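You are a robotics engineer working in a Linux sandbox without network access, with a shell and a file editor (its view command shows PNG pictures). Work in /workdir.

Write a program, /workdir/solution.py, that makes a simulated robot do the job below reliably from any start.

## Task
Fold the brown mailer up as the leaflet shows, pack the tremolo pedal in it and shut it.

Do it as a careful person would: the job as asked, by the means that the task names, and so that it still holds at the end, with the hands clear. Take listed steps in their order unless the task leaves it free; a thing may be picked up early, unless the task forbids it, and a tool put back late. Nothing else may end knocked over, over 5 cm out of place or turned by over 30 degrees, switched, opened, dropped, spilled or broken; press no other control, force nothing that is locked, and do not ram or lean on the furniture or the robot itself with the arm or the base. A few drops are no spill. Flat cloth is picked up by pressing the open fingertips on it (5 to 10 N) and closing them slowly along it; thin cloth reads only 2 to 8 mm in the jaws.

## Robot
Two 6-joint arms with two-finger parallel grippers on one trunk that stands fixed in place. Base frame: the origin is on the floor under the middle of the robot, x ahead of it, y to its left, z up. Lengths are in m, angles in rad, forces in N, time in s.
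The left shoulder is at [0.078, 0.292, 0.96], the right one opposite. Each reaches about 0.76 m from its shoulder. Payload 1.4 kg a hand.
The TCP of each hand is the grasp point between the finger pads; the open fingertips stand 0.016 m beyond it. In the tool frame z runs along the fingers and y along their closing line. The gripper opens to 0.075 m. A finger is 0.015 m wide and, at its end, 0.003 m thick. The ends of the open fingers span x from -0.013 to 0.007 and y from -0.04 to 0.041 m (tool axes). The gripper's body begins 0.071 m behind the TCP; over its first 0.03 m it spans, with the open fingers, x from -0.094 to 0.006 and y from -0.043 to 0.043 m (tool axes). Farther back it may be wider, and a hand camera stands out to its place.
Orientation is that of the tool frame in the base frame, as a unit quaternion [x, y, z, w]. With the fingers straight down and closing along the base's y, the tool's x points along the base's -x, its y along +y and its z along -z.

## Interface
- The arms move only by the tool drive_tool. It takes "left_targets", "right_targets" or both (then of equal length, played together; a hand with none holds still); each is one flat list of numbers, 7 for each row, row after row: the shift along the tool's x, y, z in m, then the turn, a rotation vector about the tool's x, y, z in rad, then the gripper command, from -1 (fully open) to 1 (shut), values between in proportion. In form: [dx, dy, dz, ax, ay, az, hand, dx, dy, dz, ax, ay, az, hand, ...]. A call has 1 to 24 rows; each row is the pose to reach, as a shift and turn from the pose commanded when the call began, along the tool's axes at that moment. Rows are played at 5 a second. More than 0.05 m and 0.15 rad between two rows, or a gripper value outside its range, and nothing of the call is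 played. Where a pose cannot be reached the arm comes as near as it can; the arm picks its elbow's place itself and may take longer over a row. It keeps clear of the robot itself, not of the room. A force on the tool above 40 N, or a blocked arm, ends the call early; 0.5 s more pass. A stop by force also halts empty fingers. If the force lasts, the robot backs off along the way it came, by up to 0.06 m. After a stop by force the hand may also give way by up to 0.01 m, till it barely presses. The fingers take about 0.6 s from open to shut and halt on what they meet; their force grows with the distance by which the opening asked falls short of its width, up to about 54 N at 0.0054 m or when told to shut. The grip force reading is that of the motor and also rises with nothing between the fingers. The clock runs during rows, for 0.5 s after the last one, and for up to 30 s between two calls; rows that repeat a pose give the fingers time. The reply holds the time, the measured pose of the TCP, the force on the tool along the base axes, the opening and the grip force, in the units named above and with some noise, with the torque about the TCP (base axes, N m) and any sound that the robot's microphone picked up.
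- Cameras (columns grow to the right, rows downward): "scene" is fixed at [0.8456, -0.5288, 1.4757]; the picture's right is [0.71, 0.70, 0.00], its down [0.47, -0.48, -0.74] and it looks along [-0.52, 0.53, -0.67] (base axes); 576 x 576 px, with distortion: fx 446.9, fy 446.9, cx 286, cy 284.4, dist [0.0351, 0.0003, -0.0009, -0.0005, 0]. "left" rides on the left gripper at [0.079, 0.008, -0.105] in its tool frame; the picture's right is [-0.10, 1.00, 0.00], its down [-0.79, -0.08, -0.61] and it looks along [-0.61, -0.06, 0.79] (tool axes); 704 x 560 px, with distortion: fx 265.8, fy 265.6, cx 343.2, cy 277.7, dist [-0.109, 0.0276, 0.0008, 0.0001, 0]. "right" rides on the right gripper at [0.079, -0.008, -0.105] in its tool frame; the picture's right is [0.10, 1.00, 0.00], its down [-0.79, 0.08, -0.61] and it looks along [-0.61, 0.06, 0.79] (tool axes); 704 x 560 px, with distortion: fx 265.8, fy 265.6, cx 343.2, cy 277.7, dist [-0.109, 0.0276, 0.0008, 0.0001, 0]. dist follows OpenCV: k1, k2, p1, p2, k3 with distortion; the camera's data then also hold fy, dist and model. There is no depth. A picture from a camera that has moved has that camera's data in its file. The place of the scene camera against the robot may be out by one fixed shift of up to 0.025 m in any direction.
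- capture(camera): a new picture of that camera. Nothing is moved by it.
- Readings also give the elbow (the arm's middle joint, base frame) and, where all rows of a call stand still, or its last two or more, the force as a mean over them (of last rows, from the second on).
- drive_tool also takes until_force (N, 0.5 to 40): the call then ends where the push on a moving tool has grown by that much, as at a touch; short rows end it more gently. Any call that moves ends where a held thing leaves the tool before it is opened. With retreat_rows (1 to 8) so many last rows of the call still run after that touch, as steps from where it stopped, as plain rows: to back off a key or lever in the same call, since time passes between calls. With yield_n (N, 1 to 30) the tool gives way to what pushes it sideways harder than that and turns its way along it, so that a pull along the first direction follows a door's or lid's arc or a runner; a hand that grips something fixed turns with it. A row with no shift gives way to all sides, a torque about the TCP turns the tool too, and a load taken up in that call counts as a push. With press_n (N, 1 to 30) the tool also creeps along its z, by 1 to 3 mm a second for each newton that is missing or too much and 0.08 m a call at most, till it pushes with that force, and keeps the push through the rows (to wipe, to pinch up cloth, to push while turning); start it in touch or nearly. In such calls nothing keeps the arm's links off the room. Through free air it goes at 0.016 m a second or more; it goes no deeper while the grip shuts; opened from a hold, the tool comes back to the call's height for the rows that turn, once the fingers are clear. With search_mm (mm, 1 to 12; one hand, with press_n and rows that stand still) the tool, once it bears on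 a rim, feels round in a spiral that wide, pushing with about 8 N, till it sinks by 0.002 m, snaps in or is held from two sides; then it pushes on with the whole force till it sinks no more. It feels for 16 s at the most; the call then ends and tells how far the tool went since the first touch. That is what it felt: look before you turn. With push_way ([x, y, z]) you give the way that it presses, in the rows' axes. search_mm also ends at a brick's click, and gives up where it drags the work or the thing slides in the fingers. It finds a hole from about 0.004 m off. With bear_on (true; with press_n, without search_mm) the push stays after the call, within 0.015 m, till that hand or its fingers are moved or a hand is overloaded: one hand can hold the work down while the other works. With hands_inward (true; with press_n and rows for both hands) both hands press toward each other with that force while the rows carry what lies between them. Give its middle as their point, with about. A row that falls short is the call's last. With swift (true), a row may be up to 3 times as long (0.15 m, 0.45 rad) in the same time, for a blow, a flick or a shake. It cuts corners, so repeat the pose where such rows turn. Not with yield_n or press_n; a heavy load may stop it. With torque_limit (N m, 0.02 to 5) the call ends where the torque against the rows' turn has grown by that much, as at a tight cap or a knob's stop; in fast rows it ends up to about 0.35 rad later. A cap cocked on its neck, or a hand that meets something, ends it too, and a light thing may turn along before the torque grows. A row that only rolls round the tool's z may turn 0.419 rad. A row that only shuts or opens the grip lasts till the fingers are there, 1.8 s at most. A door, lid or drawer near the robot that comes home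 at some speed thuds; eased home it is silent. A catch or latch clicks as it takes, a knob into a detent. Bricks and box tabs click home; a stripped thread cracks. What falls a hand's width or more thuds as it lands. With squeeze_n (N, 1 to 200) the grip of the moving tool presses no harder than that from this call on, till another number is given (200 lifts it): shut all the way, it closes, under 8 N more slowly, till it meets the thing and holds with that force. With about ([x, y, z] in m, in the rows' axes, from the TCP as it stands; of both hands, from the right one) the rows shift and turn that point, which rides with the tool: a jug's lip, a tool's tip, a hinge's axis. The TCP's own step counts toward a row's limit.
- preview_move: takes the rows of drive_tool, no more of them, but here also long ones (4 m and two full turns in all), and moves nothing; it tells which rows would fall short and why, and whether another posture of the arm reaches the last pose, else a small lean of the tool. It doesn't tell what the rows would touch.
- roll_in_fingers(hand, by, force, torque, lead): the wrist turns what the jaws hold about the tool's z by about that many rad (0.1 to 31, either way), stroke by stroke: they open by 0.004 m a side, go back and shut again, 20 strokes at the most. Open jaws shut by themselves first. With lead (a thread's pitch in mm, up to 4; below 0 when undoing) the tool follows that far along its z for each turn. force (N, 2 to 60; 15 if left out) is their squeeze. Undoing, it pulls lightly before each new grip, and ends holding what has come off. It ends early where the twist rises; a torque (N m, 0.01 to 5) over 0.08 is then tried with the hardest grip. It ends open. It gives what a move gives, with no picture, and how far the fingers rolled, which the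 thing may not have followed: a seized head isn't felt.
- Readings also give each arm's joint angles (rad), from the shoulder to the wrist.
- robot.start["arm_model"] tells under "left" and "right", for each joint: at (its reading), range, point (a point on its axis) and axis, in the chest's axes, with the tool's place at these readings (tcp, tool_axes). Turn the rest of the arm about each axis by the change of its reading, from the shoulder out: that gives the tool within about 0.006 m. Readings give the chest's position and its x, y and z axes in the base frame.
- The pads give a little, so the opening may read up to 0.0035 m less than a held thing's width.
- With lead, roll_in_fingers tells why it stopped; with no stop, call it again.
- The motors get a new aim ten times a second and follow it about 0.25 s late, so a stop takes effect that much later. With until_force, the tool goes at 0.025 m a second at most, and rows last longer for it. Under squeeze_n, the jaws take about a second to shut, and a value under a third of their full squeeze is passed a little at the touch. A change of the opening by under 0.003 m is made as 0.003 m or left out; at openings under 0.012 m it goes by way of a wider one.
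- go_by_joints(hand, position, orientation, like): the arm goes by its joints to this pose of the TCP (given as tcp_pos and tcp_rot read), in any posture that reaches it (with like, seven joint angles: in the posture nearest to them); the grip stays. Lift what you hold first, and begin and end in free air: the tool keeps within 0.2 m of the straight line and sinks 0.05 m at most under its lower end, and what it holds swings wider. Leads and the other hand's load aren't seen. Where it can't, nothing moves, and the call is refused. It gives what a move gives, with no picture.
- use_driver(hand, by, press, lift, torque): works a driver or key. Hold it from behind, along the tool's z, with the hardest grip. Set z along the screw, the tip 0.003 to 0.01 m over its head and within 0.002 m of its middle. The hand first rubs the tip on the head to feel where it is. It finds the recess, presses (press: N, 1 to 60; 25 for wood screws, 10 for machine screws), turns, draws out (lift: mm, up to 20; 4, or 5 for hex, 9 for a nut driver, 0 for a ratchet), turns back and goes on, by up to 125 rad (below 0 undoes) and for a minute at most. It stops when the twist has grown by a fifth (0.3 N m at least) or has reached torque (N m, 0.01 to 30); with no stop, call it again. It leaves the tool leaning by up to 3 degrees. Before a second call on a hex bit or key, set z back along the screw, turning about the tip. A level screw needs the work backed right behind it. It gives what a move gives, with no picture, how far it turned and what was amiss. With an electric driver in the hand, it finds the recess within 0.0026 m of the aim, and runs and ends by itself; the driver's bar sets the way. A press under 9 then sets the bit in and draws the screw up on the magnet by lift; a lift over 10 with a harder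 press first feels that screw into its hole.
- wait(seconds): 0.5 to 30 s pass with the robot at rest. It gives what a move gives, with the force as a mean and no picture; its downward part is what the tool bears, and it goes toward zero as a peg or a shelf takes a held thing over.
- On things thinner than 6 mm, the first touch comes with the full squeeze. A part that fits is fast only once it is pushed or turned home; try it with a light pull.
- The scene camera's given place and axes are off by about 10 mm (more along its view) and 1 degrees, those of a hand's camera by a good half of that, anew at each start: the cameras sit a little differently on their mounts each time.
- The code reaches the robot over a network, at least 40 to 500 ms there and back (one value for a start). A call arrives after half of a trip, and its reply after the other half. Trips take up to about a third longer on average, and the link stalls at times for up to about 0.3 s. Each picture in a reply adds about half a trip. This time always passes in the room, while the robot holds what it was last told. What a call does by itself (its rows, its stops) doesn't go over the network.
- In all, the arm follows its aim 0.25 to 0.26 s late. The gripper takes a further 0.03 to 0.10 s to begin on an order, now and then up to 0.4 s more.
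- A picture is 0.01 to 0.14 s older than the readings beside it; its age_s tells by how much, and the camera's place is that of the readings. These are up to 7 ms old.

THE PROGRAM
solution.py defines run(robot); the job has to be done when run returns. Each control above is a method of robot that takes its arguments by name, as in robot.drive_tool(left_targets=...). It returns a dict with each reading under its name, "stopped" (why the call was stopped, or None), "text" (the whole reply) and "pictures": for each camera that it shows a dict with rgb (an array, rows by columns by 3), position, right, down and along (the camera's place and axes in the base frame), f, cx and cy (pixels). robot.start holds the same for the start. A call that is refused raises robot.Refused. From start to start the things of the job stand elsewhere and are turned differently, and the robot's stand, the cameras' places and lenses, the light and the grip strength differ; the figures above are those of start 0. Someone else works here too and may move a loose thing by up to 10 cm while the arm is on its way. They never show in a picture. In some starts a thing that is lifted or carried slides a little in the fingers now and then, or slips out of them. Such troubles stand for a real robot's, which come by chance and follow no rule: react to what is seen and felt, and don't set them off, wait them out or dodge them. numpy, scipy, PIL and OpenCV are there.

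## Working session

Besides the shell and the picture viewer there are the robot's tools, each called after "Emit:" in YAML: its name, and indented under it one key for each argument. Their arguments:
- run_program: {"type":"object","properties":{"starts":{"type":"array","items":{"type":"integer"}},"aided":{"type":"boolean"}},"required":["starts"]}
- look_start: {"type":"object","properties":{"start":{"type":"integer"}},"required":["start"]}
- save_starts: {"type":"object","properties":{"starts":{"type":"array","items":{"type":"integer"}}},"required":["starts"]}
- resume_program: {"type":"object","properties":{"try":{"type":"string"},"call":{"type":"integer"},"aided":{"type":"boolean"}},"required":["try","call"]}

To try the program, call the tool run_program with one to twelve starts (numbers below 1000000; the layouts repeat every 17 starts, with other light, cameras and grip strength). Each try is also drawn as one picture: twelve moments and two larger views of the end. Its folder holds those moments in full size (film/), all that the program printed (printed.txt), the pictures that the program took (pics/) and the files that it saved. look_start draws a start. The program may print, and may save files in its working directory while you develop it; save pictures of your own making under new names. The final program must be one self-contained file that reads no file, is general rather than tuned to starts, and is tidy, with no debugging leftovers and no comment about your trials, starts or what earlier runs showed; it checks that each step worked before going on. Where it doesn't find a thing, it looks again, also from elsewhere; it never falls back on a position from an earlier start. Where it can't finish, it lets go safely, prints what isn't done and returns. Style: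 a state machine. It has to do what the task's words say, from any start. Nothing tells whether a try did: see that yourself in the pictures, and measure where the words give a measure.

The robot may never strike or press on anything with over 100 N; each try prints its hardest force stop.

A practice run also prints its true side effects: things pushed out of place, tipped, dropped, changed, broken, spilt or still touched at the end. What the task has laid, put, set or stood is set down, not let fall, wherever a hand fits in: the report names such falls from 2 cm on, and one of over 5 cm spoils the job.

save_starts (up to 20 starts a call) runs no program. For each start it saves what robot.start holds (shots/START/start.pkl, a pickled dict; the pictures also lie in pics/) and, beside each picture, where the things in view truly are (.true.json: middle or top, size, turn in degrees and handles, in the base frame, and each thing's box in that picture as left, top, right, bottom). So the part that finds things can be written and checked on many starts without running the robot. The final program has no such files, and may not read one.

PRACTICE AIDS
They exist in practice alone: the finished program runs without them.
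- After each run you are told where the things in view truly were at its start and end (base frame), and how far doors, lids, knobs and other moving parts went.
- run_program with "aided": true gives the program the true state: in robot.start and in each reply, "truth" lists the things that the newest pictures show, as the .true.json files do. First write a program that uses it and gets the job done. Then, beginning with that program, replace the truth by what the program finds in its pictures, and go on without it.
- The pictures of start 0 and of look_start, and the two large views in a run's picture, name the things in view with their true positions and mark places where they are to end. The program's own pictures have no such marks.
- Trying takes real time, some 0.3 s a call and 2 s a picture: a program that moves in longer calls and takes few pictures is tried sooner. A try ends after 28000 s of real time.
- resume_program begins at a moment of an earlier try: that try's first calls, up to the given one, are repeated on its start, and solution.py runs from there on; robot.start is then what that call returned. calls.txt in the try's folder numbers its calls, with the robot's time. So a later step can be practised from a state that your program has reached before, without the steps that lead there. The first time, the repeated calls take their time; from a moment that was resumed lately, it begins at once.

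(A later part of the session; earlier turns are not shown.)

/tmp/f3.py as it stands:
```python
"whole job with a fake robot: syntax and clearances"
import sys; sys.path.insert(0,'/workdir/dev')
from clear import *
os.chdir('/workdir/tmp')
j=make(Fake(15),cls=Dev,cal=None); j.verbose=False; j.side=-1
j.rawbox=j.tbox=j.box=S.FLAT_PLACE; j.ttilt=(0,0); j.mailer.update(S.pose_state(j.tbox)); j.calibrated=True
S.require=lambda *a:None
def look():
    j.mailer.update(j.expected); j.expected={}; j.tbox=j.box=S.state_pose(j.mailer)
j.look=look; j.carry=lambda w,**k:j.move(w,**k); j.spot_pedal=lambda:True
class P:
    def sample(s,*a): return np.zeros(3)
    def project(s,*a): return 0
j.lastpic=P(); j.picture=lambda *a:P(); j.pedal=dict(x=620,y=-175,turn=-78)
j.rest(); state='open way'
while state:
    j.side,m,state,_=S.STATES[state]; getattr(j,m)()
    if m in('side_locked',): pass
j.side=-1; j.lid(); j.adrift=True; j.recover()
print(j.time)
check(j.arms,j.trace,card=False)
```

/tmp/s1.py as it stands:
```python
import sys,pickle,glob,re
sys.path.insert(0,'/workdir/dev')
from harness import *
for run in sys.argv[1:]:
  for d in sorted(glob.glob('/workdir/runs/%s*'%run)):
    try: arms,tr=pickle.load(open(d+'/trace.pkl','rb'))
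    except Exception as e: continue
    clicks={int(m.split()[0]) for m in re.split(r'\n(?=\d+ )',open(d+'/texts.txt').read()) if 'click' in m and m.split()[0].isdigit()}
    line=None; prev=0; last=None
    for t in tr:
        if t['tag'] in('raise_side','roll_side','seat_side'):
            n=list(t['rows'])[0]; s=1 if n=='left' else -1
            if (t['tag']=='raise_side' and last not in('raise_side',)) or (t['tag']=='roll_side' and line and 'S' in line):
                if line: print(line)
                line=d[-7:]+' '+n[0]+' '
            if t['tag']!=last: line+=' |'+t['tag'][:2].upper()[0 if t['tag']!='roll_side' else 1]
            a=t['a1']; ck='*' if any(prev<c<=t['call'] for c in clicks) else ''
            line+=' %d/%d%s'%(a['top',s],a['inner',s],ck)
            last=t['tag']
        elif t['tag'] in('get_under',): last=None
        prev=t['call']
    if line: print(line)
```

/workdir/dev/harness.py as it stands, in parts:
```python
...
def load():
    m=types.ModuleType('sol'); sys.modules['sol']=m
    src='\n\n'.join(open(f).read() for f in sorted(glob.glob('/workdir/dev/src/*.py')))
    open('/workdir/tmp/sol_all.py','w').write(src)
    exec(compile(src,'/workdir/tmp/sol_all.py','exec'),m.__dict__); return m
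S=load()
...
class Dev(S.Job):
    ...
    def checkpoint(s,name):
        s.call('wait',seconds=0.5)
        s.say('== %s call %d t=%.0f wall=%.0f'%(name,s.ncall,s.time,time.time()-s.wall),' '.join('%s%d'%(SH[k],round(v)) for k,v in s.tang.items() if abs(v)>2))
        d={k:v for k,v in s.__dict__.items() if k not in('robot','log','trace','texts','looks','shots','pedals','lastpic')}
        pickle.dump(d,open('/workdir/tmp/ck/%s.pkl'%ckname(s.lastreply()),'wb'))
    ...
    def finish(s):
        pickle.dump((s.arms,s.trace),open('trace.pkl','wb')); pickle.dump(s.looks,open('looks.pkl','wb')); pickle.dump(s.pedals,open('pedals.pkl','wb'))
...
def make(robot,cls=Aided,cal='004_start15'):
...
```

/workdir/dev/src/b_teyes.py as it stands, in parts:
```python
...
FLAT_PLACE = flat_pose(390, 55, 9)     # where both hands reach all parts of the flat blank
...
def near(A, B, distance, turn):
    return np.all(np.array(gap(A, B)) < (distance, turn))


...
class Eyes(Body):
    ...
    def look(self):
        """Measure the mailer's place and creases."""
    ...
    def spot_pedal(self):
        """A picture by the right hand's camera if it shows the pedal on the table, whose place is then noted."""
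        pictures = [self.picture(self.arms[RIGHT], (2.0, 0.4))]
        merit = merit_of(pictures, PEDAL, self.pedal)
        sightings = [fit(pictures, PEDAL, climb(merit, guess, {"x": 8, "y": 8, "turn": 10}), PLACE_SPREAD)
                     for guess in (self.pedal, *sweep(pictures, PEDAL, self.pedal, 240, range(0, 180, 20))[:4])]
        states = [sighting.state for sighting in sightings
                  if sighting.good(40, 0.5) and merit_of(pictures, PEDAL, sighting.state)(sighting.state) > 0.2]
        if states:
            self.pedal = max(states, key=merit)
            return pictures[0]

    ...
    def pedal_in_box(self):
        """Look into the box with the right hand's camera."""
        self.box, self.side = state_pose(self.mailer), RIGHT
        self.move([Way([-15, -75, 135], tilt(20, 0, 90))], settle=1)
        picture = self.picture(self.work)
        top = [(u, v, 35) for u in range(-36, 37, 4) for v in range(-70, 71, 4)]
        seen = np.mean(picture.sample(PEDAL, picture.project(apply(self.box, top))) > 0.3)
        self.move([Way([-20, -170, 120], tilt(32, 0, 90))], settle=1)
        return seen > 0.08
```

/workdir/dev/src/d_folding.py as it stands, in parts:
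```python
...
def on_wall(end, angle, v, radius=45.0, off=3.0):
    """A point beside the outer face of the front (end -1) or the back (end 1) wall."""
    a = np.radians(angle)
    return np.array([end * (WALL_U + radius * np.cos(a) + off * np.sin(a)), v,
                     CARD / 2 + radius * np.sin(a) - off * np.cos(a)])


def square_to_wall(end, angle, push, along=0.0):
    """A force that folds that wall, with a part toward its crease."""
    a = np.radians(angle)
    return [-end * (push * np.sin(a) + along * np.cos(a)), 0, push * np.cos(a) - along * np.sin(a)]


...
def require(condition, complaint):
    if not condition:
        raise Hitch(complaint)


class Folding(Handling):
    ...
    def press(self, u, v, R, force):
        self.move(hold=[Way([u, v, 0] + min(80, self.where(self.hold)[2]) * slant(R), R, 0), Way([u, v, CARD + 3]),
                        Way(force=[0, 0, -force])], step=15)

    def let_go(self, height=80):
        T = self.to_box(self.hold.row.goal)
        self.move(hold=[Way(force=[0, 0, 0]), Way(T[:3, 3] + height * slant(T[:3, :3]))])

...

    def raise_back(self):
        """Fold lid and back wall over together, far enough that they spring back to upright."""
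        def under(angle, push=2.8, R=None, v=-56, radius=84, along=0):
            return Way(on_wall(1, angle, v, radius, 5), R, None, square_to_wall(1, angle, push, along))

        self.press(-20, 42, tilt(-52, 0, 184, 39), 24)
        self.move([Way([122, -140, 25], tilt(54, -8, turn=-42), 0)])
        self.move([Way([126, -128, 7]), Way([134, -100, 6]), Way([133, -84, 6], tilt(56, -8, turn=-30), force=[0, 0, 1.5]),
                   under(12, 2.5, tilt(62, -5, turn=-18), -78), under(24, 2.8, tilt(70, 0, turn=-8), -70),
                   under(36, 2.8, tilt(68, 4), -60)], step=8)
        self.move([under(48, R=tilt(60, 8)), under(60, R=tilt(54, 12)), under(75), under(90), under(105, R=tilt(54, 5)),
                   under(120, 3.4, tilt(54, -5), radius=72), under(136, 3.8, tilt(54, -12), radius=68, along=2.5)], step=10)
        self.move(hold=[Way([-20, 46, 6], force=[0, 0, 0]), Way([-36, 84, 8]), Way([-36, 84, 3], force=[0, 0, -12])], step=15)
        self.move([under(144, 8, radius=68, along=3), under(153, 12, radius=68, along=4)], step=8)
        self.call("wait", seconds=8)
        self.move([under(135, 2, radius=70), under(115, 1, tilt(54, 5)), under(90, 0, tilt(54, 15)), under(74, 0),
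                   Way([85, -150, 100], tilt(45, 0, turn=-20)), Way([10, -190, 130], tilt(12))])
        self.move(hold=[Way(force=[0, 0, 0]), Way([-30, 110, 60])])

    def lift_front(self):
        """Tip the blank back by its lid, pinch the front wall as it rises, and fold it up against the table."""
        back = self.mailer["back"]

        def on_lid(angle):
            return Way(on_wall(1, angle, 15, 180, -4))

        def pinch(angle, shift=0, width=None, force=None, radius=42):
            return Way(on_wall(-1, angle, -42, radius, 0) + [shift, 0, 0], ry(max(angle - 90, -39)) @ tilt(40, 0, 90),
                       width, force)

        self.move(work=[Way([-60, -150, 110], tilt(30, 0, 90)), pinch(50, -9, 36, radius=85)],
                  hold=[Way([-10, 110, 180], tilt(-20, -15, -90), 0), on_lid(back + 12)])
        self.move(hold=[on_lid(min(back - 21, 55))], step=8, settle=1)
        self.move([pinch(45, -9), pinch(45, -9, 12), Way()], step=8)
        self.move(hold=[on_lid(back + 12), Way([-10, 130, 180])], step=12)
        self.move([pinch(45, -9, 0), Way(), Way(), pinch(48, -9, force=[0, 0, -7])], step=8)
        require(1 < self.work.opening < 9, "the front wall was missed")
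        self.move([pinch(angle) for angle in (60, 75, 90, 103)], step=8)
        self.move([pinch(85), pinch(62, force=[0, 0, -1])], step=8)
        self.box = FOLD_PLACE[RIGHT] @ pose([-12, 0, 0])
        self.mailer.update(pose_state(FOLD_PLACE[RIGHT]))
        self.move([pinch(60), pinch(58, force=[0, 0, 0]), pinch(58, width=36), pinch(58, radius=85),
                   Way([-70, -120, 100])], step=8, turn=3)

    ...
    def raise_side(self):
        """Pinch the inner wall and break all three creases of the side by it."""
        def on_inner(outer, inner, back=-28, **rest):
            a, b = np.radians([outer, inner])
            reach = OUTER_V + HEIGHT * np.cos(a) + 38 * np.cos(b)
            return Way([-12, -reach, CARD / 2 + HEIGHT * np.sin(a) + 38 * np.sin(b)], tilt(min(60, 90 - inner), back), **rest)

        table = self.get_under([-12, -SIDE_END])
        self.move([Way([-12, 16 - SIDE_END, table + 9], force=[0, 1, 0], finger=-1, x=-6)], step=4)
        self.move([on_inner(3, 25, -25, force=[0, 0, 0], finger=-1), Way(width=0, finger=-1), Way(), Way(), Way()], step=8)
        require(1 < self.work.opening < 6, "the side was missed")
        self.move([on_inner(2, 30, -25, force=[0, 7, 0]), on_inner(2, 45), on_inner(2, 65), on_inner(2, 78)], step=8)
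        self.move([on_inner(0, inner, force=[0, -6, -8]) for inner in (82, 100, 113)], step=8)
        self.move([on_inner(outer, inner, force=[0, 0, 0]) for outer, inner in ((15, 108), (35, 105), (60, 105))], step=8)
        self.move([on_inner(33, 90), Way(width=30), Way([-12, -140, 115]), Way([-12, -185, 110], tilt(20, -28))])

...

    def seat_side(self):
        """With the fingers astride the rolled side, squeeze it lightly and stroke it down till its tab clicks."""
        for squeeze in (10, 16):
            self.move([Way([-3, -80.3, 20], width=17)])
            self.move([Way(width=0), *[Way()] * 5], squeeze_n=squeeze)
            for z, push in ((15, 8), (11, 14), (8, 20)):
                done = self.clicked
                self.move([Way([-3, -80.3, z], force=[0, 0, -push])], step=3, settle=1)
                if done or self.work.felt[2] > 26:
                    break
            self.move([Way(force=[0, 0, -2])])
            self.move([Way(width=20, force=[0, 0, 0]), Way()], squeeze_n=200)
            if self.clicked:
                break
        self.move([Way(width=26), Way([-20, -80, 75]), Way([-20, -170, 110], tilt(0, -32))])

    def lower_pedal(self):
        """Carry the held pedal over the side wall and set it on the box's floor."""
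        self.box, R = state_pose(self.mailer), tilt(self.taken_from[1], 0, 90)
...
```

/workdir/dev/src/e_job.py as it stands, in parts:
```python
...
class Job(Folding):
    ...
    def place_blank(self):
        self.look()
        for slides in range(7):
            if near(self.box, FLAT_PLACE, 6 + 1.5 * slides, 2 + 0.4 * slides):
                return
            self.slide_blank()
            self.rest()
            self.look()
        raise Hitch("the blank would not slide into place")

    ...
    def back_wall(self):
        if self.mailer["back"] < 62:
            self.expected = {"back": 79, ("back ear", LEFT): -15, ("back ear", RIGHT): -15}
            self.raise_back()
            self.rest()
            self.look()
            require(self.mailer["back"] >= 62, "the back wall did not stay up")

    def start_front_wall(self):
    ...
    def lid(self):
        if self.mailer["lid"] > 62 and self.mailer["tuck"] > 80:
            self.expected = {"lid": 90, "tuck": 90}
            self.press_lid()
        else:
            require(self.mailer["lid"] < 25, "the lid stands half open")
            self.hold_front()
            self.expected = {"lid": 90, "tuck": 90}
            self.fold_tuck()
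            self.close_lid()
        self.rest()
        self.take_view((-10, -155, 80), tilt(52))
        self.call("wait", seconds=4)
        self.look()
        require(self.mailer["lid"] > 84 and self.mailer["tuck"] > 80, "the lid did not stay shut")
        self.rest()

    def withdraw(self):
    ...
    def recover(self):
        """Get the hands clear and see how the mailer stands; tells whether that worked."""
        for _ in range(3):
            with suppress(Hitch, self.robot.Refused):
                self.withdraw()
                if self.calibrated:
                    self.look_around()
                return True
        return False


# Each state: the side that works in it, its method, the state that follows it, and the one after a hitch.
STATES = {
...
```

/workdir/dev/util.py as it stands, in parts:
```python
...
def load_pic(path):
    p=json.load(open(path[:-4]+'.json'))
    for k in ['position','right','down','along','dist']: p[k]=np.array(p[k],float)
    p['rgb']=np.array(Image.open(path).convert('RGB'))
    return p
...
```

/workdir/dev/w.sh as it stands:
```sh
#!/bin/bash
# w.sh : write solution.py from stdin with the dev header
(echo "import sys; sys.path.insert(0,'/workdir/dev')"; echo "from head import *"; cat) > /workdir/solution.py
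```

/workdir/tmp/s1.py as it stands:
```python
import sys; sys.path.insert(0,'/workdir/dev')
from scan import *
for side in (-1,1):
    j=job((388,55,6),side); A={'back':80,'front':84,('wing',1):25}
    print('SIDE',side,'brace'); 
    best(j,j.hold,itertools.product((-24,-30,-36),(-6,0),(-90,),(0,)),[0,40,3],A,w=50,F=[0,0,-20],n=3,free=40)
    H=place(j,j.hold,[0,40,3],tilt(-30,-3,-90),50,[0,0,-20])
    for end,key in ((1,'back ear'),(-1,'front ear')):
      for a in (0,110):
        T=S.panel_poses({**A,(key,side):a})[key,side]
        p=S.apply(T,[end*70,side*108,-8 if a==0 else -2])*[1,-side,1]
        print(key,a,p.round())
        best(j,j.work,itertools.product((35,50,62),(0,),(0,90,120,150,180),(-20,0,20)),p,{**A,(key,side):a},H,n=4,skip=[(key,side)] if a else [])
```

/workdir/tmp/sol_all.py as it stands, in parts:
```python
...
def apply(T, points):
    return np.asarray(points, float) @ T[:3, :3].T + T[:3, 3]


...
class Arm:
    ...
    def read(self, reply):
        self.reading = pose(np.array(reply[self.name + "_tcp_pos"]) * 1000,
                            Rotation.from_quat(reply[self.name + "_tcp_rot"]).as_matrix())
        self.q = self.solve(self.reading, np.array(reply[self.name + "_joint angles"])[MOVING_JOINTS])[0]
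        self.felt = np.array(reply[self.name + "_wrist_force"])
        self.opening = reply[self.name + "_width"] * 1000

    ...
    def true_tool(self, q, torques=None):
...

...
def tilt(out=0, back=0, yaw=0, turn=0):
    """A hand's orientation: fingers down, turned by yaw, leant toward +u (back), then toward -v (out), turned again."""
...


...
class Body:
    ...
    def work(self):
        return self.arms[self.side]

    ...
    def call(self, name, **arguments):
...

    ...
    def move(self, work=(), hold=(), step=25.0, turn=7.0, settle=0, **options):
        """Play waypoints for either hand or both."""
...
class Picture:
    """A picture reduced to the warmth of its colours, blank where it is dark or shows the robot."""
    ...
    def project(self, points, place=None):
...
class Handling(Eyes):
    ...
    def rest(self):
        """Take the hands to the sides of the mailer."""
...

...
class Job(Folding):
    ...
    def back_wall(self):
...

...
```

```bash
cd /workdir; for d in src_old2 src_old3; do grep -A22 "def seat_side" dev/$d/d_folding.py | head -24; done; ls runs | awk -F_ '{print $1}' | uniq -c | tail -14; for r in 078 079 080; do for d in runs/${r}_*; do grep -E "seat_side: g|click" $d/log.txt | awk -v d=${d:5} '/seat_side/{printf "%s/%s ", $3, $6} /heard: click/{printf "* "} END{print d}'; done; done | cut -c1-250
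```

```text
      1 069
      1 070
      1 071
      1 072
      1 073
      1 074
      1 075
      1 076
      1 077
      2 078
      4 079
     12 080
      1 081
     12 082
078_start12
078_start15
* * 079_start0
079_start11
* * 079_start3
* * 079_start6
* * 080_start17
* * 080_start18
080_start19
080_start21
080_start22
* 080_start23
* 080_start25
080_start27
* * 080_start28
080_start29
080_start31
080_start33
```

```bash
cd /workdir; grep -h -A26 "def roll_side" dev/src_old3/d_folding.py | tail -18; sed -i 's/^            if t\[.tag.\]!=last: line+=.*/            if t["tag"]!=last: line+=" |"+t["tag"][:2]/' /tmp/s1.py; cat > /tmp/s3.py <<'E'
import sys,glob,re
for run in sys.argv[1:]:
  for d in sorted(glob.glob('/workdir/runs/%s*'%run)):
    out=''; on=False
    for l in open(d+'/log.txt'):
        if re.search(r'roll_side|seat_side',l):
            m=re.search(r'(g\d+ )?[RL]\[(-?\d+),(-?\d+),(-?\d+)\] F\[(-?\d+),(-?\d+),(-?\d+)\] w(\d+)',l)
            if int(m[8])<13 and int(m[8])>3: out+=' %sz%s,F%s'%((m[1] or '').strip(),m[4],m[7])
            t=re.search(r'[lr]t(\d+)',l)
            if t and int(m[8])<21: out+='(t%s)'%t[1]
        elif 'heard: click' in l: out+=' *'
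        elif 'side locked' in l and '==' in l or 'HITCH' in l and 'side' in l: print(d[-7:],l[3:9],out); out=''
E
python3 /tmp/s3.py 079 080 | cut -c1-220
```

```text
                   inner(-51, 20, 0, 34)], step=9)
        self.clicked = False
        self.move([inner(-60, 14, 0, 25), inner(-68, 14, 0, 17), Way([-3, -80.3, 16], width=8), Way(), Way(), Way()], step=8)
        for z, push in ((13, 10), (10, 18), (8, 24), (6, 28)):
            done = self.clicked
            self.move([Way([-3, -80.3, z], force=[0, 0, -push])], settle=1)
            if done:
                break
        self.move([Way(force=[0, 0, -2])])
        self.move([Way(width=26, force=[0, 0, 0]), Way([-20, -80, 75]), Way([-20, -170, 110], tilt(0, -32))])

    def lower_pedal(self):
        """Carry the held pedal over the side wall and set it on the box's floor."""
        self.box, R = state_pose(self.mailer), tilt(self.taken_from[1], 0, 90)
        self.carry([Way([-5, -190, 40], R)], step=18)
        self.carry([Way([-5, -150, 103]), Way([-4, 0, 103])], step=18)
        self.carry([Way([-3, 0, 60]), Way([-3, 0, 20], force=[0, 0, -1])], step=8, settle=1)
        self.taken_from, self.pedal = None, pose_state(self.box)
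_start0 right   g24z21,F10(t69) g25z19,F25 * g25z10,F30(t80) g26z7,F35(t94) g25z16,F13
_start0 left s  g25z21,F11(t69) g25z18,F25(t73) g25z12,F28(t80) * g25z8,F34(t90) g26z6,F35(t94) g25z14,F20
_start3 right   g19z22,F8(t69) * g20z18,F25(t81) g20z9,F28(t90) g21z17,F16
_start3 left s  g8z20,F6(t70) * g12z16,F19(t80) g13z9,F20 g13z11,F5(t83)
_start6 right   g10z21,F7(t75) * g11z16,F13(t80) g10z7,F11(t83) g10z11,F-1
_start6 left s  * g8z19,F6(t80) g9z13,F10 g7z15,F4
start17 right   g7z23,F4(t70) * g8z15,F10(t82) g8z6,F8 g7z10,F-3
start17 ! HITC 
start17 left s  g6z18,F4(t78) * g6z12,F8(t81) g6z4,F12(t84) g6z7,F0
start18 right   g18z21,F6(t69) * g18z17,F19(t80) g20z9,F21 g18z14,F5
start18 left s  g11z20,F7(t70) * g11z16,F14(t80) g11z8,F14 g11z12,F0
start23 right   g25z21,F4(t79) g25z18,F18 * g25z12,F26 g25z8,F30(t94) g25z17,F15
start23 ! HITC  g52z20,F8(t68) g50z17,F22 g50z11,F28 g51z8,F36
start23 ! HITC 
start25 ! HITC  g25z24,F11(t69) g26z21,F24 g26z13,F31(t74) *
start25 ! HITC  g10z8,F0 g10z4,F14 g34z-1,F26 g35z-5,F27 g34z-7,F35 g34z3,F20
start28 right   g28z21,F7(t77) g29z18,F20 * g29z11,F26(t80) g29z7,F33(t89) g28z17,F17(t94)
start28 left s  * g7z21,F7(t80) g7z15,F8 g6z16,F2
```

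```bash
cd /workdir; cat > /tmp/s4.py <<'E'
import sys,glob,re
for run in sys.argv[1:]:
  for d in sorted(glob.glob('/workdir/runs/%s*'%run)):
    T=open(d+'/texts.txt').read()
    blocks=re.split(r'\n(?=\d+ (?:time|stopped|heard|[a-z]))',T)
    out=''; prev=0
    for l in open(d+'/log.txt'):
        m=re.match(r'(\d+) (roll_side|seat_side): (g\d+ )?([RL])\[.*\] w(\d+)',l)
        if not m: continue
        if int(m[5])<13 and int(m[5])>3 and not prev:
            n={'R':'right','L':'left'}[m[4]]
            b=T[T.index('\n%s '%m[1]):][:1500]
            out+=' %s %.1f/%s'%(m[4],1000*float(re.search(n+r'_width: (\S+)',b)[1]),re.search(n+r'_grasp_force: (\S+)',b)[1])
        prev=3<int(m[5])<13
    print(d[-11:],out)
E
python3 /tmp/s4.py 079 080 082
```

```text
/079_start0  R 8.9/24.3 L 8.9/24.9
079_start11 
/079_start3  R 8.9/19.1 L 9.2/7.8
/079_start6  R 9.3/9.6 L 9.3/7.8
080_start17  R 9.2/6.7 L 9.2/6.0
080_start18  R 8.8/17.5 L 9.0/10.9
080_start19 
080_start21 
080_start22 
080_start23  R 9.0/25.1 L 8.6/51.5
080_start25  R 8.8/25.1 R 9.2/10.1
080_start27 
080_start28  R 8.9/27.9 L 9.4/6.6
080_start29 
080_start31 
080_start33 
082_start34  R 8.8/20.3 L 8.8/18.7
082_start36  R 9.2/7.0 L 9.2/10.2
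082_start37  R 8.6/31.0 R 9.1/17.3 L 8.6/32.8 L 8.8/13.3 L 8.8/28.0 L 9.1/15.7
082_start39  R 9.4/12.1 L 9.0/17.3
082_start41 
082_start43  R 9.0/13.4 L 8.9/18.0
082_start44  R 8.6/34.6 R 9.0/10.3 L 8.4/26.7 L 8.6/16.1 L 8.6/22.7 L 8.8/10.8 L 9.0/7.5 L 8.4/36.9
082_start46  R 8.6/27.9 R 9.1/15.7 L 9.1/12.4
082_start47  R 9.1/13.4 L 9.1/7.1
082_start48  R 9.2/6.8 L 9.2/9.7
082_start49  R 9.2/7.1 R 8.7/30.6 R 9.0/24.9 L 9.0/7.5
082_start50  R 9.0/15.0 L 9.0/22.4
```

```bash
cd /workdir; for d in runs/082_*; do grep -E "raise_side" $d/log.txt | awk -v d=${d:9} '{n++; k=(n-1)%6; if(k>=1&&k<=3){s=$0; sub(/^[0-9]+ raise_side: g[0-9]+ /,"",s); gsub(/ box\[[^]]*\]| w[0-9]| [lr](be|fe)[0-9]+/,"",s); printf "%-46s", s} if(k==5) print d}'; done
```

```text
R[-12,-174,23] F[-1,4,1] ri12 rt10 B69        R[-15,-144,41] F[-2,-6,1] ri8 rt66            R[-16,-135,34] F[0,2,6] ri54 rt59 ro0         start34
L[-15,-175,22] F[-1,2,1] lt12 li13            L[-16,-147,39] F[-2,-6,0] lt68 li9            L[-17,-137,32] F[2,1,4] lt61 lo0 li53         start34
R[-12,-173,23] F[-2,3,0] rt10 ri11            R[-16,-146,42] F[-2,-6,0] F92 rt65 ri8        R[-17,-136,34] F[2,2,4] ro0 ri51              start36
L[-15,-175,23] F[0,3,2] lt12 li13             L[-15,-146,40] F[-1,-5,1] lt67 li9            L[-17,-136,33] F[0,2,5] lo0 lt49 li66         start36
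R[-13,-171,22] F[0,2,0] ro8 rt10 ri11         R[-15,-143,42] F[-1,-7,1] rt61 ri8 F92        R[-16,-134,31] F[0,1,2] ro0 rt77 ri37         start37
L[-16,-178,22] F[0,3,1] lt12 li13             L[-17,-147,39] F[0,-5,1] lo0 lt70 li8         L[-18,-137,32] F[0,4,9] lt26 li89             start37
R[-12,-172,23] F[-1,4,0] ro8 rt10 ri11        R[-14,-145,41] F[-2,-8,1] rt64 ri7            R[-16,-136,32] F[1,2,3] ro0 rt78 ri36         start39
L[-16,-177,23] F[-1,2,1] lt12 li14            L[-16,-147,38] F[-1,-6,1] lo0 lt70 li9        L[-17,-137,33] F[-2,4,7] lt51 li64            start39
R[-12,-174,22] F[1,3,1] ri12 rt10             R[-15,-145,43] F[-2,-6,1] ri8 rt64            R[-15,-136,34] F[1,2,5] ro0 ri50              start43
L[-15,-176,23] F[-1,1,2] lt12 li13            L[-15,-147,40] F[0,-5,0] lo2 lt69 li8         L[-17,-138,34] F[0,2,8] lt44 li71             start43
R[-11,-172,25] F[0,3,1] ro9 rt9 ri10          R[-14,-144,45] F[1,-7,1] rt62 ri7             R[-16,-134,34] F[0,1,2] ro0 rt86 ri27         start44
L[-15,-176,22] F[-1,1,1] lt13 li15            L[-16,-146,40] F[-1,-6,5] lo0 lt68 li10       L[-17,-136,32] F[0,4,9] lt26 li89             start44
R[-13,-174,23] F[0,2,1] rt10 ri12             R[-15,-144,42] F[-2,-7,1] rt64 ri8 F92        R[-17,-134,33] F[0,3,6] ro0 rt50 ri64         start46
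L[-15,-175,23] F[0,4,1] lt11 li13             L[-16,-147,39] F[-1,-6,1] lo1 lt68 li9        L[-17,-137,33] F[1,3,6] lt49 li66             start46
R[-13,-172,22] F[-1,3,1] ri12 rt11            R[-15,-145,40] F[0,-6,0] F92 ri8 rt64         R[-16,-135,31] F[0,1,2] ro0 ri25 rt88         start47
L[-15,-175,22] F[-1,3,2] lt11 li13            L[-16,-147,39] F[0,-6,1] lo2 lt68 li9         L[-18,-137,33] F[0,3,6] lt53 li62             start47
R[-13,-173,23] F[-1,4,1] rt10 ri12            R[-15,-145,42] F[1,-7,1] rt64 ri8             R[-16,-136,32] F[0,1,2] ro0 ri48              start48
L[-14,-175,23] F[-1,3,2] lt11 li13            L[-15,-147,40] F[0,-5,0] lt67 li8             L[-17,-137,32] F[0,3,7] lo0 lt58 li56         start48
R[-10,-172,23] F[0,2,1] rt11 ri12             R[-12,-144,43] F[-2,-7,2] F91 ro8 rt62 ri8    R[-15,-134,32] F[-3,1,2] ro0 rt75 ri39        start49
L[-13,-172,23] F[-1,2,1] lt11 li12            L[-14,-144,40] F[1,-6,0] lt66 li8             L[-17,-133,32] F[-2,2,2] lo0 lt83 li31        start49
R[-12,-171,22] F[-1,2,2] rt10 ri12            R[-14,-144,42] F[0,-7,2] F92 rt64 ri7         R[-16,-135,32] F[0,2,2] ro0 ri49              start50
L[-12,-174,24] F[0,3,1] lt10 li12             L[-14,-146,41] F[-1,-6,1] lt66 li8            L[-16,-134,33] F[1,0,3] lo0 lt76 li38         start50
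```

```bash
cd /workdir; cat > /tmp/s5.py <<'E'
import sys; sys.path.insert(0,'/workdir/dev'); sys.path.insert(0,'/tmp')
from harness import *
from util import load_pic
import re,cv2
from PIL import Image
ims=[]
for d in sorted(glob.glob('/workdir/runs/082_*')):
    arms,tr=pickle.load(open(d+'/trace.pkl','rb'))
    calls=[l.split() for l in open(d+'/calls.txt')]
    files=sorted(glob.glob(d+'/pics/*.png'),key=lambda s:int(os.path.basename(s).split('_')[0]))
    T=[t for t in tr if t['tag']=='pedal_in_box'][::2]
    out=d[-7:]
    for t in T:
        n=sum(c[-1]=='capture' for c in calls if int(c[0])<=t['call']+1)
        a=arms[-1]; q=t['now']['right'][0]
        p=S.Picture(load_pic(files[n+2]),a.true_tool(q)@a.mount,(1,1),[])
        top=[(u,v,35) for u in range(-36,37,4) for v in range(-70,71,4)]
        px=p.project(S.apply(t['box'],top)); w=S.map_coordinates(p.warmth,[px[:,1],px[:,0]],order=1); k=S.map_coordinates(p.known*1.,[px[:,1],px[:,0]],order=0)>0
        out+=' | '+' '.join('%.2f'%x for x in np.percentile(w*k,[25,50,70,80,90,97]))
        if d[-2:] in('50','36','39'):
            im=p.data['rgb'].copy()
            for x in px[::7]: cv2.circle(im,tuple(x.astype(int)),1,(0,0,255))
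            ims.append(im[100:460,130:580])
    print(out)
Image.fromarray(np.vstack([np.hstack(ims[:3]),np.hstack((ims[3:]+[ims[0]*0]*2)[:3])])).save('/workdir/tmp/a.png')
E
python3 /tmp/s5.py
```

```text
start34 | 0.47 0.49 0.51 0.56 0.76 0.80 | 0.48 0.78 1.18 1.28 1.36 1.41
start36 | 0.46 0.48 0.50 0.53 0.78 0.88 | 0.36 0.50 1.00 1.12 1.25 1.44
start37 | 0.48 0.50 0.53 0.61 0.81 0.87 | 0.48 0.62 1.28 1.45 1.50 1.59
start39 | 0.48 0.49 0.50 0.54 0.74 0.99 | 0.44 0.54 1.14 1.28 1.38 1.49
start41
start43 | 0.48 0.50 0.52 0.56 0.80 0.84 | 0.48 0.58 1.19 1.35 1.45 1.57
start44
start46 | 0.47 0.49 0.52 0.57 0.78 0.82 | 0.49 0.76 1.21 1.40 1.49 1.57
start47 | 0.48 0.50 0.53 0.58 0.80 0.84 | 0.50 0.82 1.18 1.39 1.49 1.58
start48 | 0.48 0.50 0.52 0.57 0.77 0.80 | 0.49 0.50 0.52 0.56 0.79 0.81 | 0.50 0.65 1.28 1.47 1.54 1.66
start49 | 0.47 0.50 0.53 0.65 0.78 0.83 | 0.47 0.49 0.52 0.59 0.79 0.83 | 0.48 0.59 1.15 1.29 1.43 1.61
start50 | 0.50 0.52 0.55 0.62 0.88 0.95
```

View /workdir/tmp/a.png

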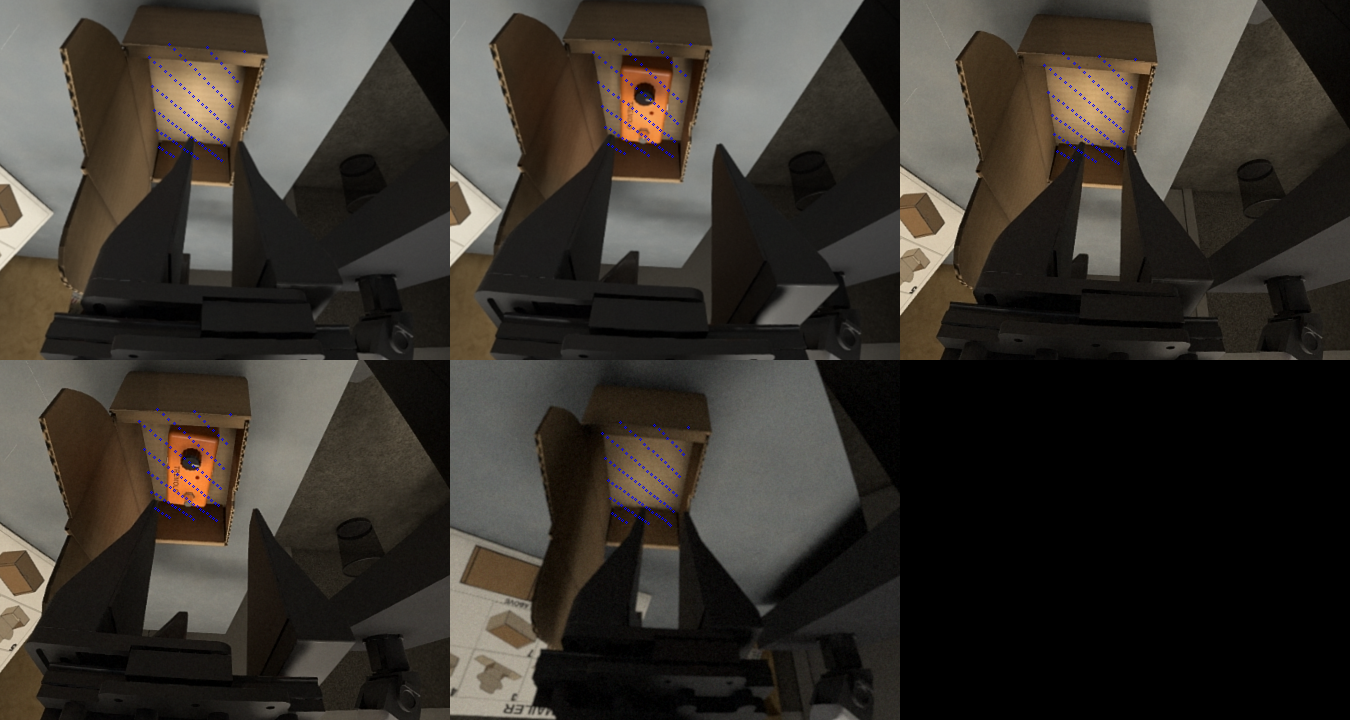

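```bash
cd /workdir; cp -r dev/src dev/src_old4; cat > /tmp/ed.py <<'E'
def sub(f,a,b):
    p='/workdir/dev/src/'+f; s=open(p).read(); assert s.count(a)==1,(f,a,s.count(a)); open(p,'w').write(s.replace(a,b))
E
python3 - <<'E'
import sys; sys.path.insert(0,'/tmp')
from ed import sub
sub('b_teyes.py',"""            self.pedal = max(states, key=merit)
""","""            found, turn = max(states, key=merit), self.pedal["turn"]
            self.pedal = {**found, "turn": turn + (found["turn"] - turn + 90) % 180 - 90}
""")
sub('b_teyes.py',"top))) > 0.3)","top))) > 0.9)")
sub('b_teyes.py',"seen > 0.08","seen > 0.14")
sub('e_job.py',"""        for slides in range(7):
            if near(self.box, FLAT_PLACE, 6 + 1.5 * slides, 2 + 0.4 * slides):""","""        for slides in range(11):
            if near(self.box, FLAT_PLACE, 6 + slides, 2 + 0.3 * slides):""")
sub('e_job.py',"""        if self.mailer["lid"] > 62 and self.mailer["tuck"] > 80:
""","""        if self.lid_down(62):
""")
sub('e_job.py',"""require(self.mailer["lid"] > 84 and self.mailer["tuck"] > 80, "the lid did not stay shut")
        self.rest()
""","""require(self.lid_down(84), "the lid did not stay shut")
        self.rest()

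    def lid_down(self, angle):
        \"\"\"Whether the lid is down that far, with its tuck flap inside the front wall.\"\"\"
        return self.mailer["lid"] > angle and self.mailer["lid"] + self.mailer["tuck"] > 157
""")
sub('d_folding.py',"""[on_inner(0, inner, force=[0, -6, -8]) for inner in (82, 100, 113)]""","""[on_inner(0, inner, force=[0, -4, -4.5]) for inner in (82, 100, 112)]""")
s=open('/workdir/dev/src/d_folding.py').read()
a=s.index("    def seat_side"); b=s.index("    def lower_pedal")
s=s[:a]+'''    def seat_side(self):
        """With the fingers astride the rolled side, squeeze it together, then stroke it down lightly till its tab clicks."""
        astride = Way([-3, -80.3, 20])
        self.move([Way(width=17), astride, Way(width=0), Way(), Way()])
        for squeeze in (7, 12, 7, 16):
            self.move([Way(width=14, force=[0, 0, 0]), astride])
            self.move([Way(width=0), *[Way()] * 6], squeeze_n=squeeze)
            for z, push in ((15, 8), (11, 14), (8, 20)):
                done = self.clicked
                self.move([Way([-3, -80.3, z], force=[0, 0, -push])], step=3, settle=1)
                if done or self.work.felt[2] > 26:
                    break
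            self.move([Way(force=[0, 0, -2])])
            if self.clicked:
                break
        self.move([Way(width=26, force=[0, 0, 0]), Way([-20, -80, 75]), Way([-20, -170, 110], tilt(0, -32))], squeeze_n=200)

'''+s[b:]
a=s.index("    def raise_back"); b=s.index("    def lift_front")
s=s[:a]+'''    def raise_back(self):
        """Fold lid and back wall over together, far enough that they spring back to upright. The holder stays."""
        def under(angle, push=2.8, R=None, v=-56, radius=84, along=0):
            return Way(on_wall(1, angle, v, radius, 5), R, None, square_to_wall(1, angle, push, along))

        back = self.mailer["back"]
        if back > 30:
            self.move([Way([90, -175, 70], tilt(60, 8), 0), under(back - 18, 0, v=-150), under(back - 15, 0), under(back, 1)])
        self.press(-20, 42, tilt(-52, 0, 184, 39), 24)
        if back <= 30:
            self.move([Way([122, -140, 25], tilt(54, -8, turn=-42), 0)])
            self.move([Way([126, -128, 7]), Way([134, -100, 6]), Way([133, -84, 6], tilt(56, -8, turn=-30), force=[0, 0, 1.5]),
                       under(12, 2.5, tilt(62, -5, turn=-18), -78), under(24, 2.8, tilt(70, 0, turn=-8), -70),
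                       under(36, 2.8, tilt(68, 4), -60), under(48, R=tilt(60, 8))], step=8)
        self.move([under(max(back, 60), R=tilt(54, 12)), under(75), under(90), under(105, R=tilt(54, 5)),
                   under(120, 3.4, tilt(54, -5), radius=72), under(136, 3.8, tilt(54, -12), radius=68, along=2.5)], step=10)
        self.move(hold=[Way([-20, 46, 9], force=[0, 0, 1.5]), Way(), Way([-36, 84, 9]), Way([-36, 84, 3], force=[0, 0, -12])],
                  step=15)
        self.move([under(144, 8, radius=68, along=3), under(153, 12, radius=68, along=4)], step=8)
        self.call("wait", seconds=8)
        self.move([under(135, 2, radius=70), under(115, 1, tilt(54, 5)), under(90, 0, tilt(54, 15)), under(74, 0),
                   Way([85, -150, 100], tilt(45, 0, turn=-20)), Way([10, -190, 130], tilt(12))])

'''+s[b:]
open('/workdir/dev/src/d_folding.py','w').write(s)
sub('e_job.py','''        if self.mailer["back"] < 62:
            self.expected = {"back": 79, ("back ear", LEFT): -15, ("back ear", RIGHT): -15}
            self.raise_back()
            self.rest()
            self.look()
            require(self.mailer["back"] >= 62, "the back wall did not stay up")
''','''        for _ in range(3):
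            if self.mailer["back"] < 68:
                self.expected = {"back": 88, ("back ear", LEFT): -15, ("back ear", RIGHT): -15}
                self.raise_back()
                self.look()
        self.move(hold=[Way(force=[0, 0, 0]), Way([-30, 110, 60])])
        self.rest()
        self.look()
        require(self.mailer["back"] >= 62, "the back wall did not stay up")
''')
E
grep -n "def press" -A4 dev/src/d_folding.py | head -6
```

```text
40:    def press(self, u, v, R, force):
41-        self.move(hold=[Way([u, v, 0] + min(80, self.where(self.hold)[2]) * slant(R), R, 0), Way([u, v, CARD + 3]),
42-                        Way(force=[0, 0, -force])], step=15)
43-
44-    def let_go(self, height=80):
--
```

```bash
cd /workdir; python3 - <<'E'
import sys; sys.path.insert(0,'/tmp')
from ed import sub
sub('d_folding.py',"""under(back - 15, 0), under(back, 1)])
""","""under(back - 15, 0), under(back, 1)])
            self.let_go(20)
""")
E
python3 /tmp/f3.py | cut -c1-200 | head -50
dev/w.sh <<'E'
def run(robot):
    j=make(robot,cls=Dev,cal=None); j.fine=2; j.side=1
    try:
        # a stroke that stops short, then the state as it is
        full=j.call
        orig=j.move; n=[0]
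        def short(work=(),hold=(),**k):
            if work and len(work)==2 and k.get('step')==8 and not n[0]: n[0]=1; return
            if work and len(work)==6 and k.get('step')==10 and not n[0]: work=work[:4]; orig(work,hold,**k); n[0]=1; raise KeyError
            return orig(work,hold,**k)
        j.move=short
        try: j.raise_back()
        except KeyError: pass
        del j.move
        j.move([Way(on_wall(1,60,-56,84,5),force=[0,0,0]),Way(on_wall(1,35,-56,84,5)),Way(on_wall(1,35,-150,84,5)),Way([10,-190,130],tilt(12))])
        j.expected={'back':55}; j.look()
        j.back_wall(); j.checkpoint('back wall')
    finally: j.finish()
E
```

```text
647.6000000000004
8 lift_wing l.f11 leaflet -2; l.plate leaflet -4
13 raise_back l.plate leaflet -15; l.m5 leaflet -42; l.m6 leaflet -10
14 raise_back l.m5 leaflet -12
114 fold_ear l.plate leaflet -2; l.m5 leaflet -8
115 fold_ear l.plate leaflet -0; l.m5 leaflet -5
202 fold_tuck L.plate R.f11 11
208 close_lid cmd L.plate R.f11 8
```

```bash
cd /workdir; python3 - <<'E'
import json,glob
for i in range(17):
    for f in sorted(glob.glob(f'/workdir/shots/{i}/pics/*scene*.true.json')):
        T=json.load(open(f)); T=T if isinstance(T,list) else T.get('things',T)
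        for t in T:
            if 'mailer' not in t['name'] and 'pedal' not in t['name']: print(i,{k:v for k,v in t.items() if k!='box'})
E
ls runs/082_start37/film
```

```text
2 {'name': 'red mini plug', 'centre': [0.544, -0.422, 0.754], 'size': [0.01, 0.01, 0.05], 'yaw': -90.0, 'tilt': 90, 'foot_top_z': [0.749, 0.759]}
2 {'name': 'red mini plug', 'centre': [0.544, -0.458, 0.754], 'size': [0.01, 0.01, 0.05], 'yaw': -90.0, 'tilt': 90, 'foot_top_z': [0.749, 0.759]}
2 {'name': 'yellow mini plug', 'centre': [0.544, -0.388, 0.754], 'size': [0.01, 0.01, 0.05], 'yaw': -90.0, 'tilt': 90, 'foot_top_z': [0.749, 0.759]}
5 {'name': 'tremolo rate knob', 'centre': [0.431, -0.181, 0.777], 'handles': [[0.431, -0.181, 0.778]], 'moves': 'turns', 'axis': [0.0, 0.0, -1.0], 'pivot': [0.431, -0.181, 0.772], 'now': 140.0, 'shut_open': [0.0, 270.0]}
16 {'name': 'tremolo footswitch', 'centre': [0.564, -0.087, 0.778], 'handles': [[0.564, -0.087, 0.783]], 'moves': 'slides', 'axis': [0.0, 0.0, -1.0], 'now': -0.0, 'shut_open': [0.0, 0.003]}
00_0s.png
01_44s.png
02_82s.png
03_138s.png
04_195s.png
05_314s.png
06_418s.png
07_545s.png
08_588s.png
09_697s.png
10_777s.png
11_889s.png
```

View /workdir/runs/082_start37/film.png

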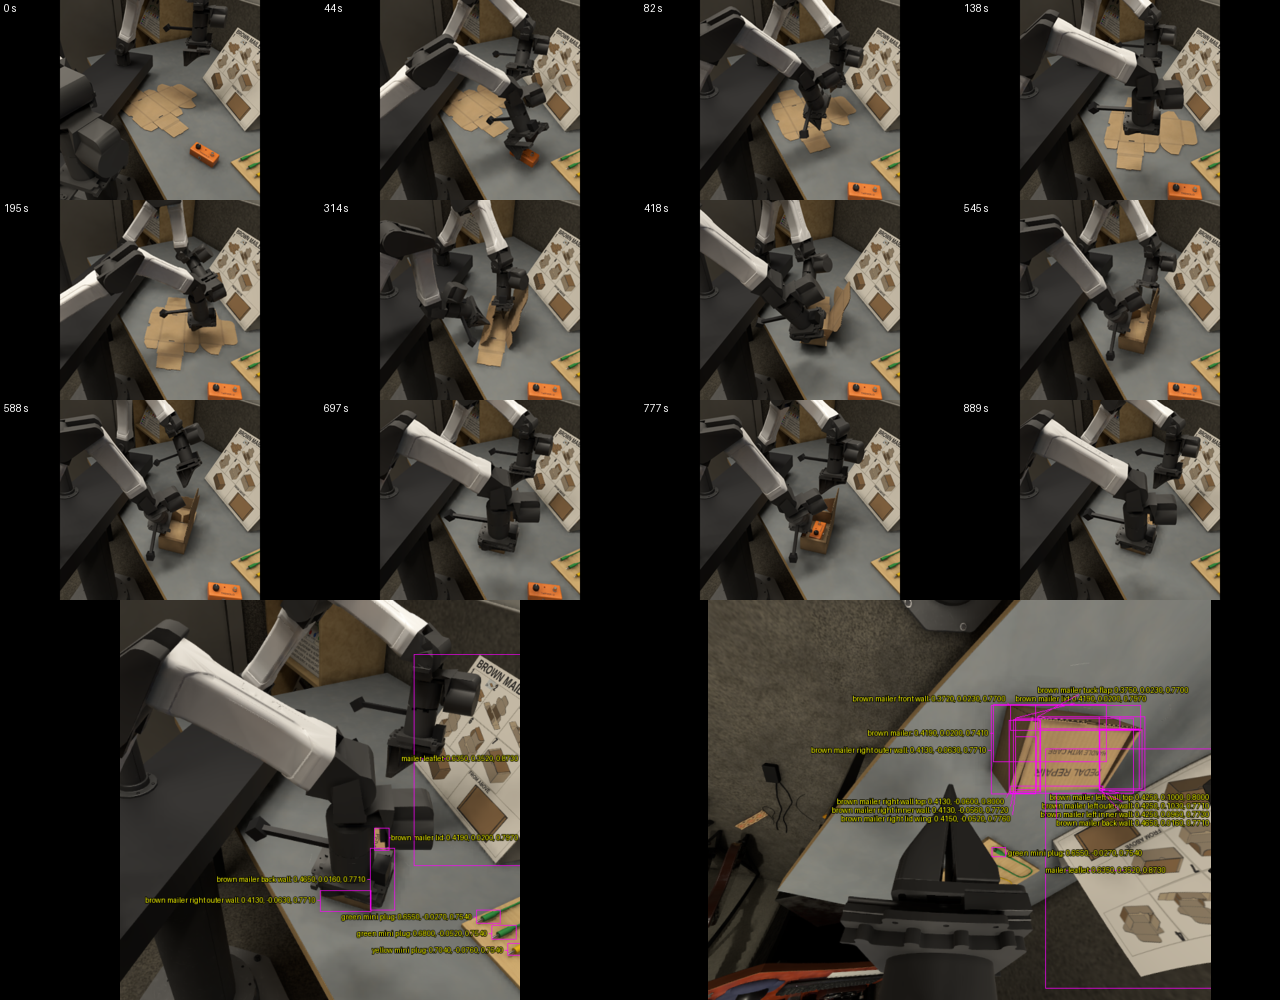

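Emit:
resume_program:
  try: "082_start41"
  call: 104
  aided: true

```text
start 41: the program crashed; ended at 201 s after 9 calls; force stops 0; side effects: pedal box is still touched; picture: runs/083_start41/film.png
truly, at the start (base frame, m): brown mailer middle [0.315, 0.035, 0.741], turned -56.0 degrees; tremolo pedal middle [0.574, -0.06, 0.756], turned -6.0 degrees; brown mailer inside top [0.318, 0.038, 0.743], turned -56.0 degrees; brown mailer left back ear middle [0.321, 0.16, 0.741], turned to 0.0 degrees (shut 90.0, open 0.0); brown mailer left outer wall middle [0.252, 0.129, 0.741], turned to -0.0 degrees (shut 90.0, open 0.0); brown mailer left wall top middle [0.235, 0.156, 0.741], turned to -0.0 degrees (shut 90.0, open 0.0); brown mailer back wall middle [0.378, 0.077, 0.741], turned to -0.0 degrees (shut 90.0, open 0.0); brown mailer left inner wall middle [0.217, 0.182, 0.741], turned to -0.0 degrees (shut 90.0, open 0.0); brown mailer left lid wing middle [0.388, 0.195, 0.741], turned to 0.0 degrees (shut 90.0, open 0.0); brown mailer left front ear middle [0.198, 0.078, 0.741], turned to -0.0 degrees (shut 90.0, open 0.0); brown mailer lid middle [0.439, 0.118, 0.741], turned to -0.0 degrees (shut 90.0, open 0.0); brown mailer front wall middle [0.252, -0.006, 0.741], turned to 0.0 degrees (shut 90.0, open 0.0); brown mailer right front ear middle [0.308, -0.089, 0.741], turned to -0.0 degrees (shut 90.0, open 0.0); brown mailer right back ear middle [0.431, -0.007, 0.741], turned to 0.0 degrees (shut 90.0, open 0.0); brown mailer tuck flap middle [0.498, 0.157, 0.741], turned to -0.0 degrees (shut 90.0, open 0.0); brown mailer right wall top middle [0.395, -0.085, 0.741], turned to -0.0 degrees (shut 90.0, open 0.0)
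truly, at the end (base frame, m): brown mailer middle [0.387, 0.052, 0.742], turned -81.0 degrees; tremolo pedal middle [0.614, -0.177, 0.756], turned 12.0 degrees; brown mailer inside top [0.391, 0.053, 0.743], turned -81.0 degrees; brown mailer right outer wall middle [0.403, -0.059, 0.742], turned to 0.1 degrees (shut 90.0, open 0.0); brown mailer right front ear middle [0.328, -0.058, 0.742], turned to 0.1 degrees (shut 90.0, open 0.0); brown mailer front wall middle [0.312, 0.041, 0.742], turned to 1.3 degrees (shut 90.0, open 0.0); brown mailer left lid wing middle [0.478, 0.158, 0.826], turned to 22.4 degrees (shut 90.0, open 0.0); brown mailer right wall top middle [0.408, -0.091, 0.742], turned to -0.4 degrees (shut 90.0, open 0.0); brown mailer right back ear middle [0.465, -0.037, 0.763], turned to 0.2 degrees (shut 90.0, open 0.0); brown mailer back wall middle [0.451, 0.062, 0.764], turned to 49.7 degrees (shut 90.0, open 0.0); brown mailer left back ear middle [0.435, 0.161, 0.763], turned to 0.2 degrees (shut 90.0, open 0.0); brown mailer left inner wall middle [0.36, 0.227, 0.742], turned to 0.4 degrees (shut 90.0, open 0.0); brown mailer left wall top middle [0.365, 0.196, 0.742], turned to -0.4 degrees (shut 90.0, open 0.0); brown mailer right inner wall middle [0.413, -0.122, 0.742], turned to 0.4 degrees (shut 90.0, open 0.0); brown mailer left outer wall middle [0.37, 0.164, 0.742], turned to 0.1 degrees (shut 90.0, open 0.0); brown mailer left front ear middle [0.299, 0.14, 0.742], turned to 0.2 degrees (shut 90.0, open 0.0)
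truly, parts that move: brown mailer left back ear turns from 90 (shut) to 0 (open) degrees: 0 at the start, -0.1 to 0.3 on the way, 0.2 at the end; brown mailer left outer wall turns from 90 (shut) to 0 (open) degrees: -0 at the start, -0.1 to 0.2 on the way, 0.1 at the end; brown mailer left wall top turns from 90 (shut) to 0 (open) degrees: -0 at the start, -0.4 to -0 on the way, -0.4 at the end; brown mailer back wall turns from 90 (shut) to 0 (open) degrees: -0 at the start, -0 to 112.2 on the way, 49.7 at the end; brown mailer left inner wall turns from 90 (shut) to 0 (open) degrees: -0 at the start, -0 to 0.5 on the way, 0.4 at the end; brown mailer left lid wing turns from 90 (shut) to 0 (open) degrees: 0 at the start, 0 to 34.5 on the way, 22.4 at the end; brown mailer left front ear turns from 90 (shut) to 0 (open) degrees: -0 at the start, -0 to 0.2 on the way, 0.2 at the end; brown mailer lid turns from 90 (shut) to 0 (open) degrees: -0 at the start, -0 to 3.5 on the way, 1.1 at the end
Traceback (most recent call last):
  File "solution.py", line 19, in run
    j.back_wall(); j.checkpoint('back wall')
    ~~~~~~~~~~~^^
  File "/workdir/tmp/sol_all.py", line 1335, in back_wall
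    self.raise_back()
    ~~~~~~~~~~~~~~~^^
  File "/workdir/tmp/sol_all.py", line 1059, in raise_back
    self.move([Way([90, -175, 70], tilt(60, 8), 0), under(back - 18, 0, v=-150), under(back - 15, 0), under(back, 1)])
    ~~~~~~~~~^^^^^^^^^^^^^^^^^^^^^^^^^^^^^^^^^^^^^^^^^^^^^^^^^^^^^^^^^^^^^^^^^^^^^^^^^^^^^^^^^^^^^^^^^^^^^^^^^^^^^^^^^
  File "/workdir/dev/harness.py", line 45, in move
    return s.move1(work,hold,**k)
           ~~~~~~~^^^^^^^^^^^^^^^
  File "/workdir/dev/harness.py", line 47, in move1
    s.last={}; a0=dict(s.tang); ok=super().move(work,hold,**k)
                                   ~~~~~~~~~~~~^^^^^^^^^^^^^^^
  File "/workdir/tmp/sol_all.py", line 366, in move
    raise Hitch(trouble)
sol.Hitch: stopped in row 9 (left hand): the arm was blocked; the commanded pose is now the measured one
```

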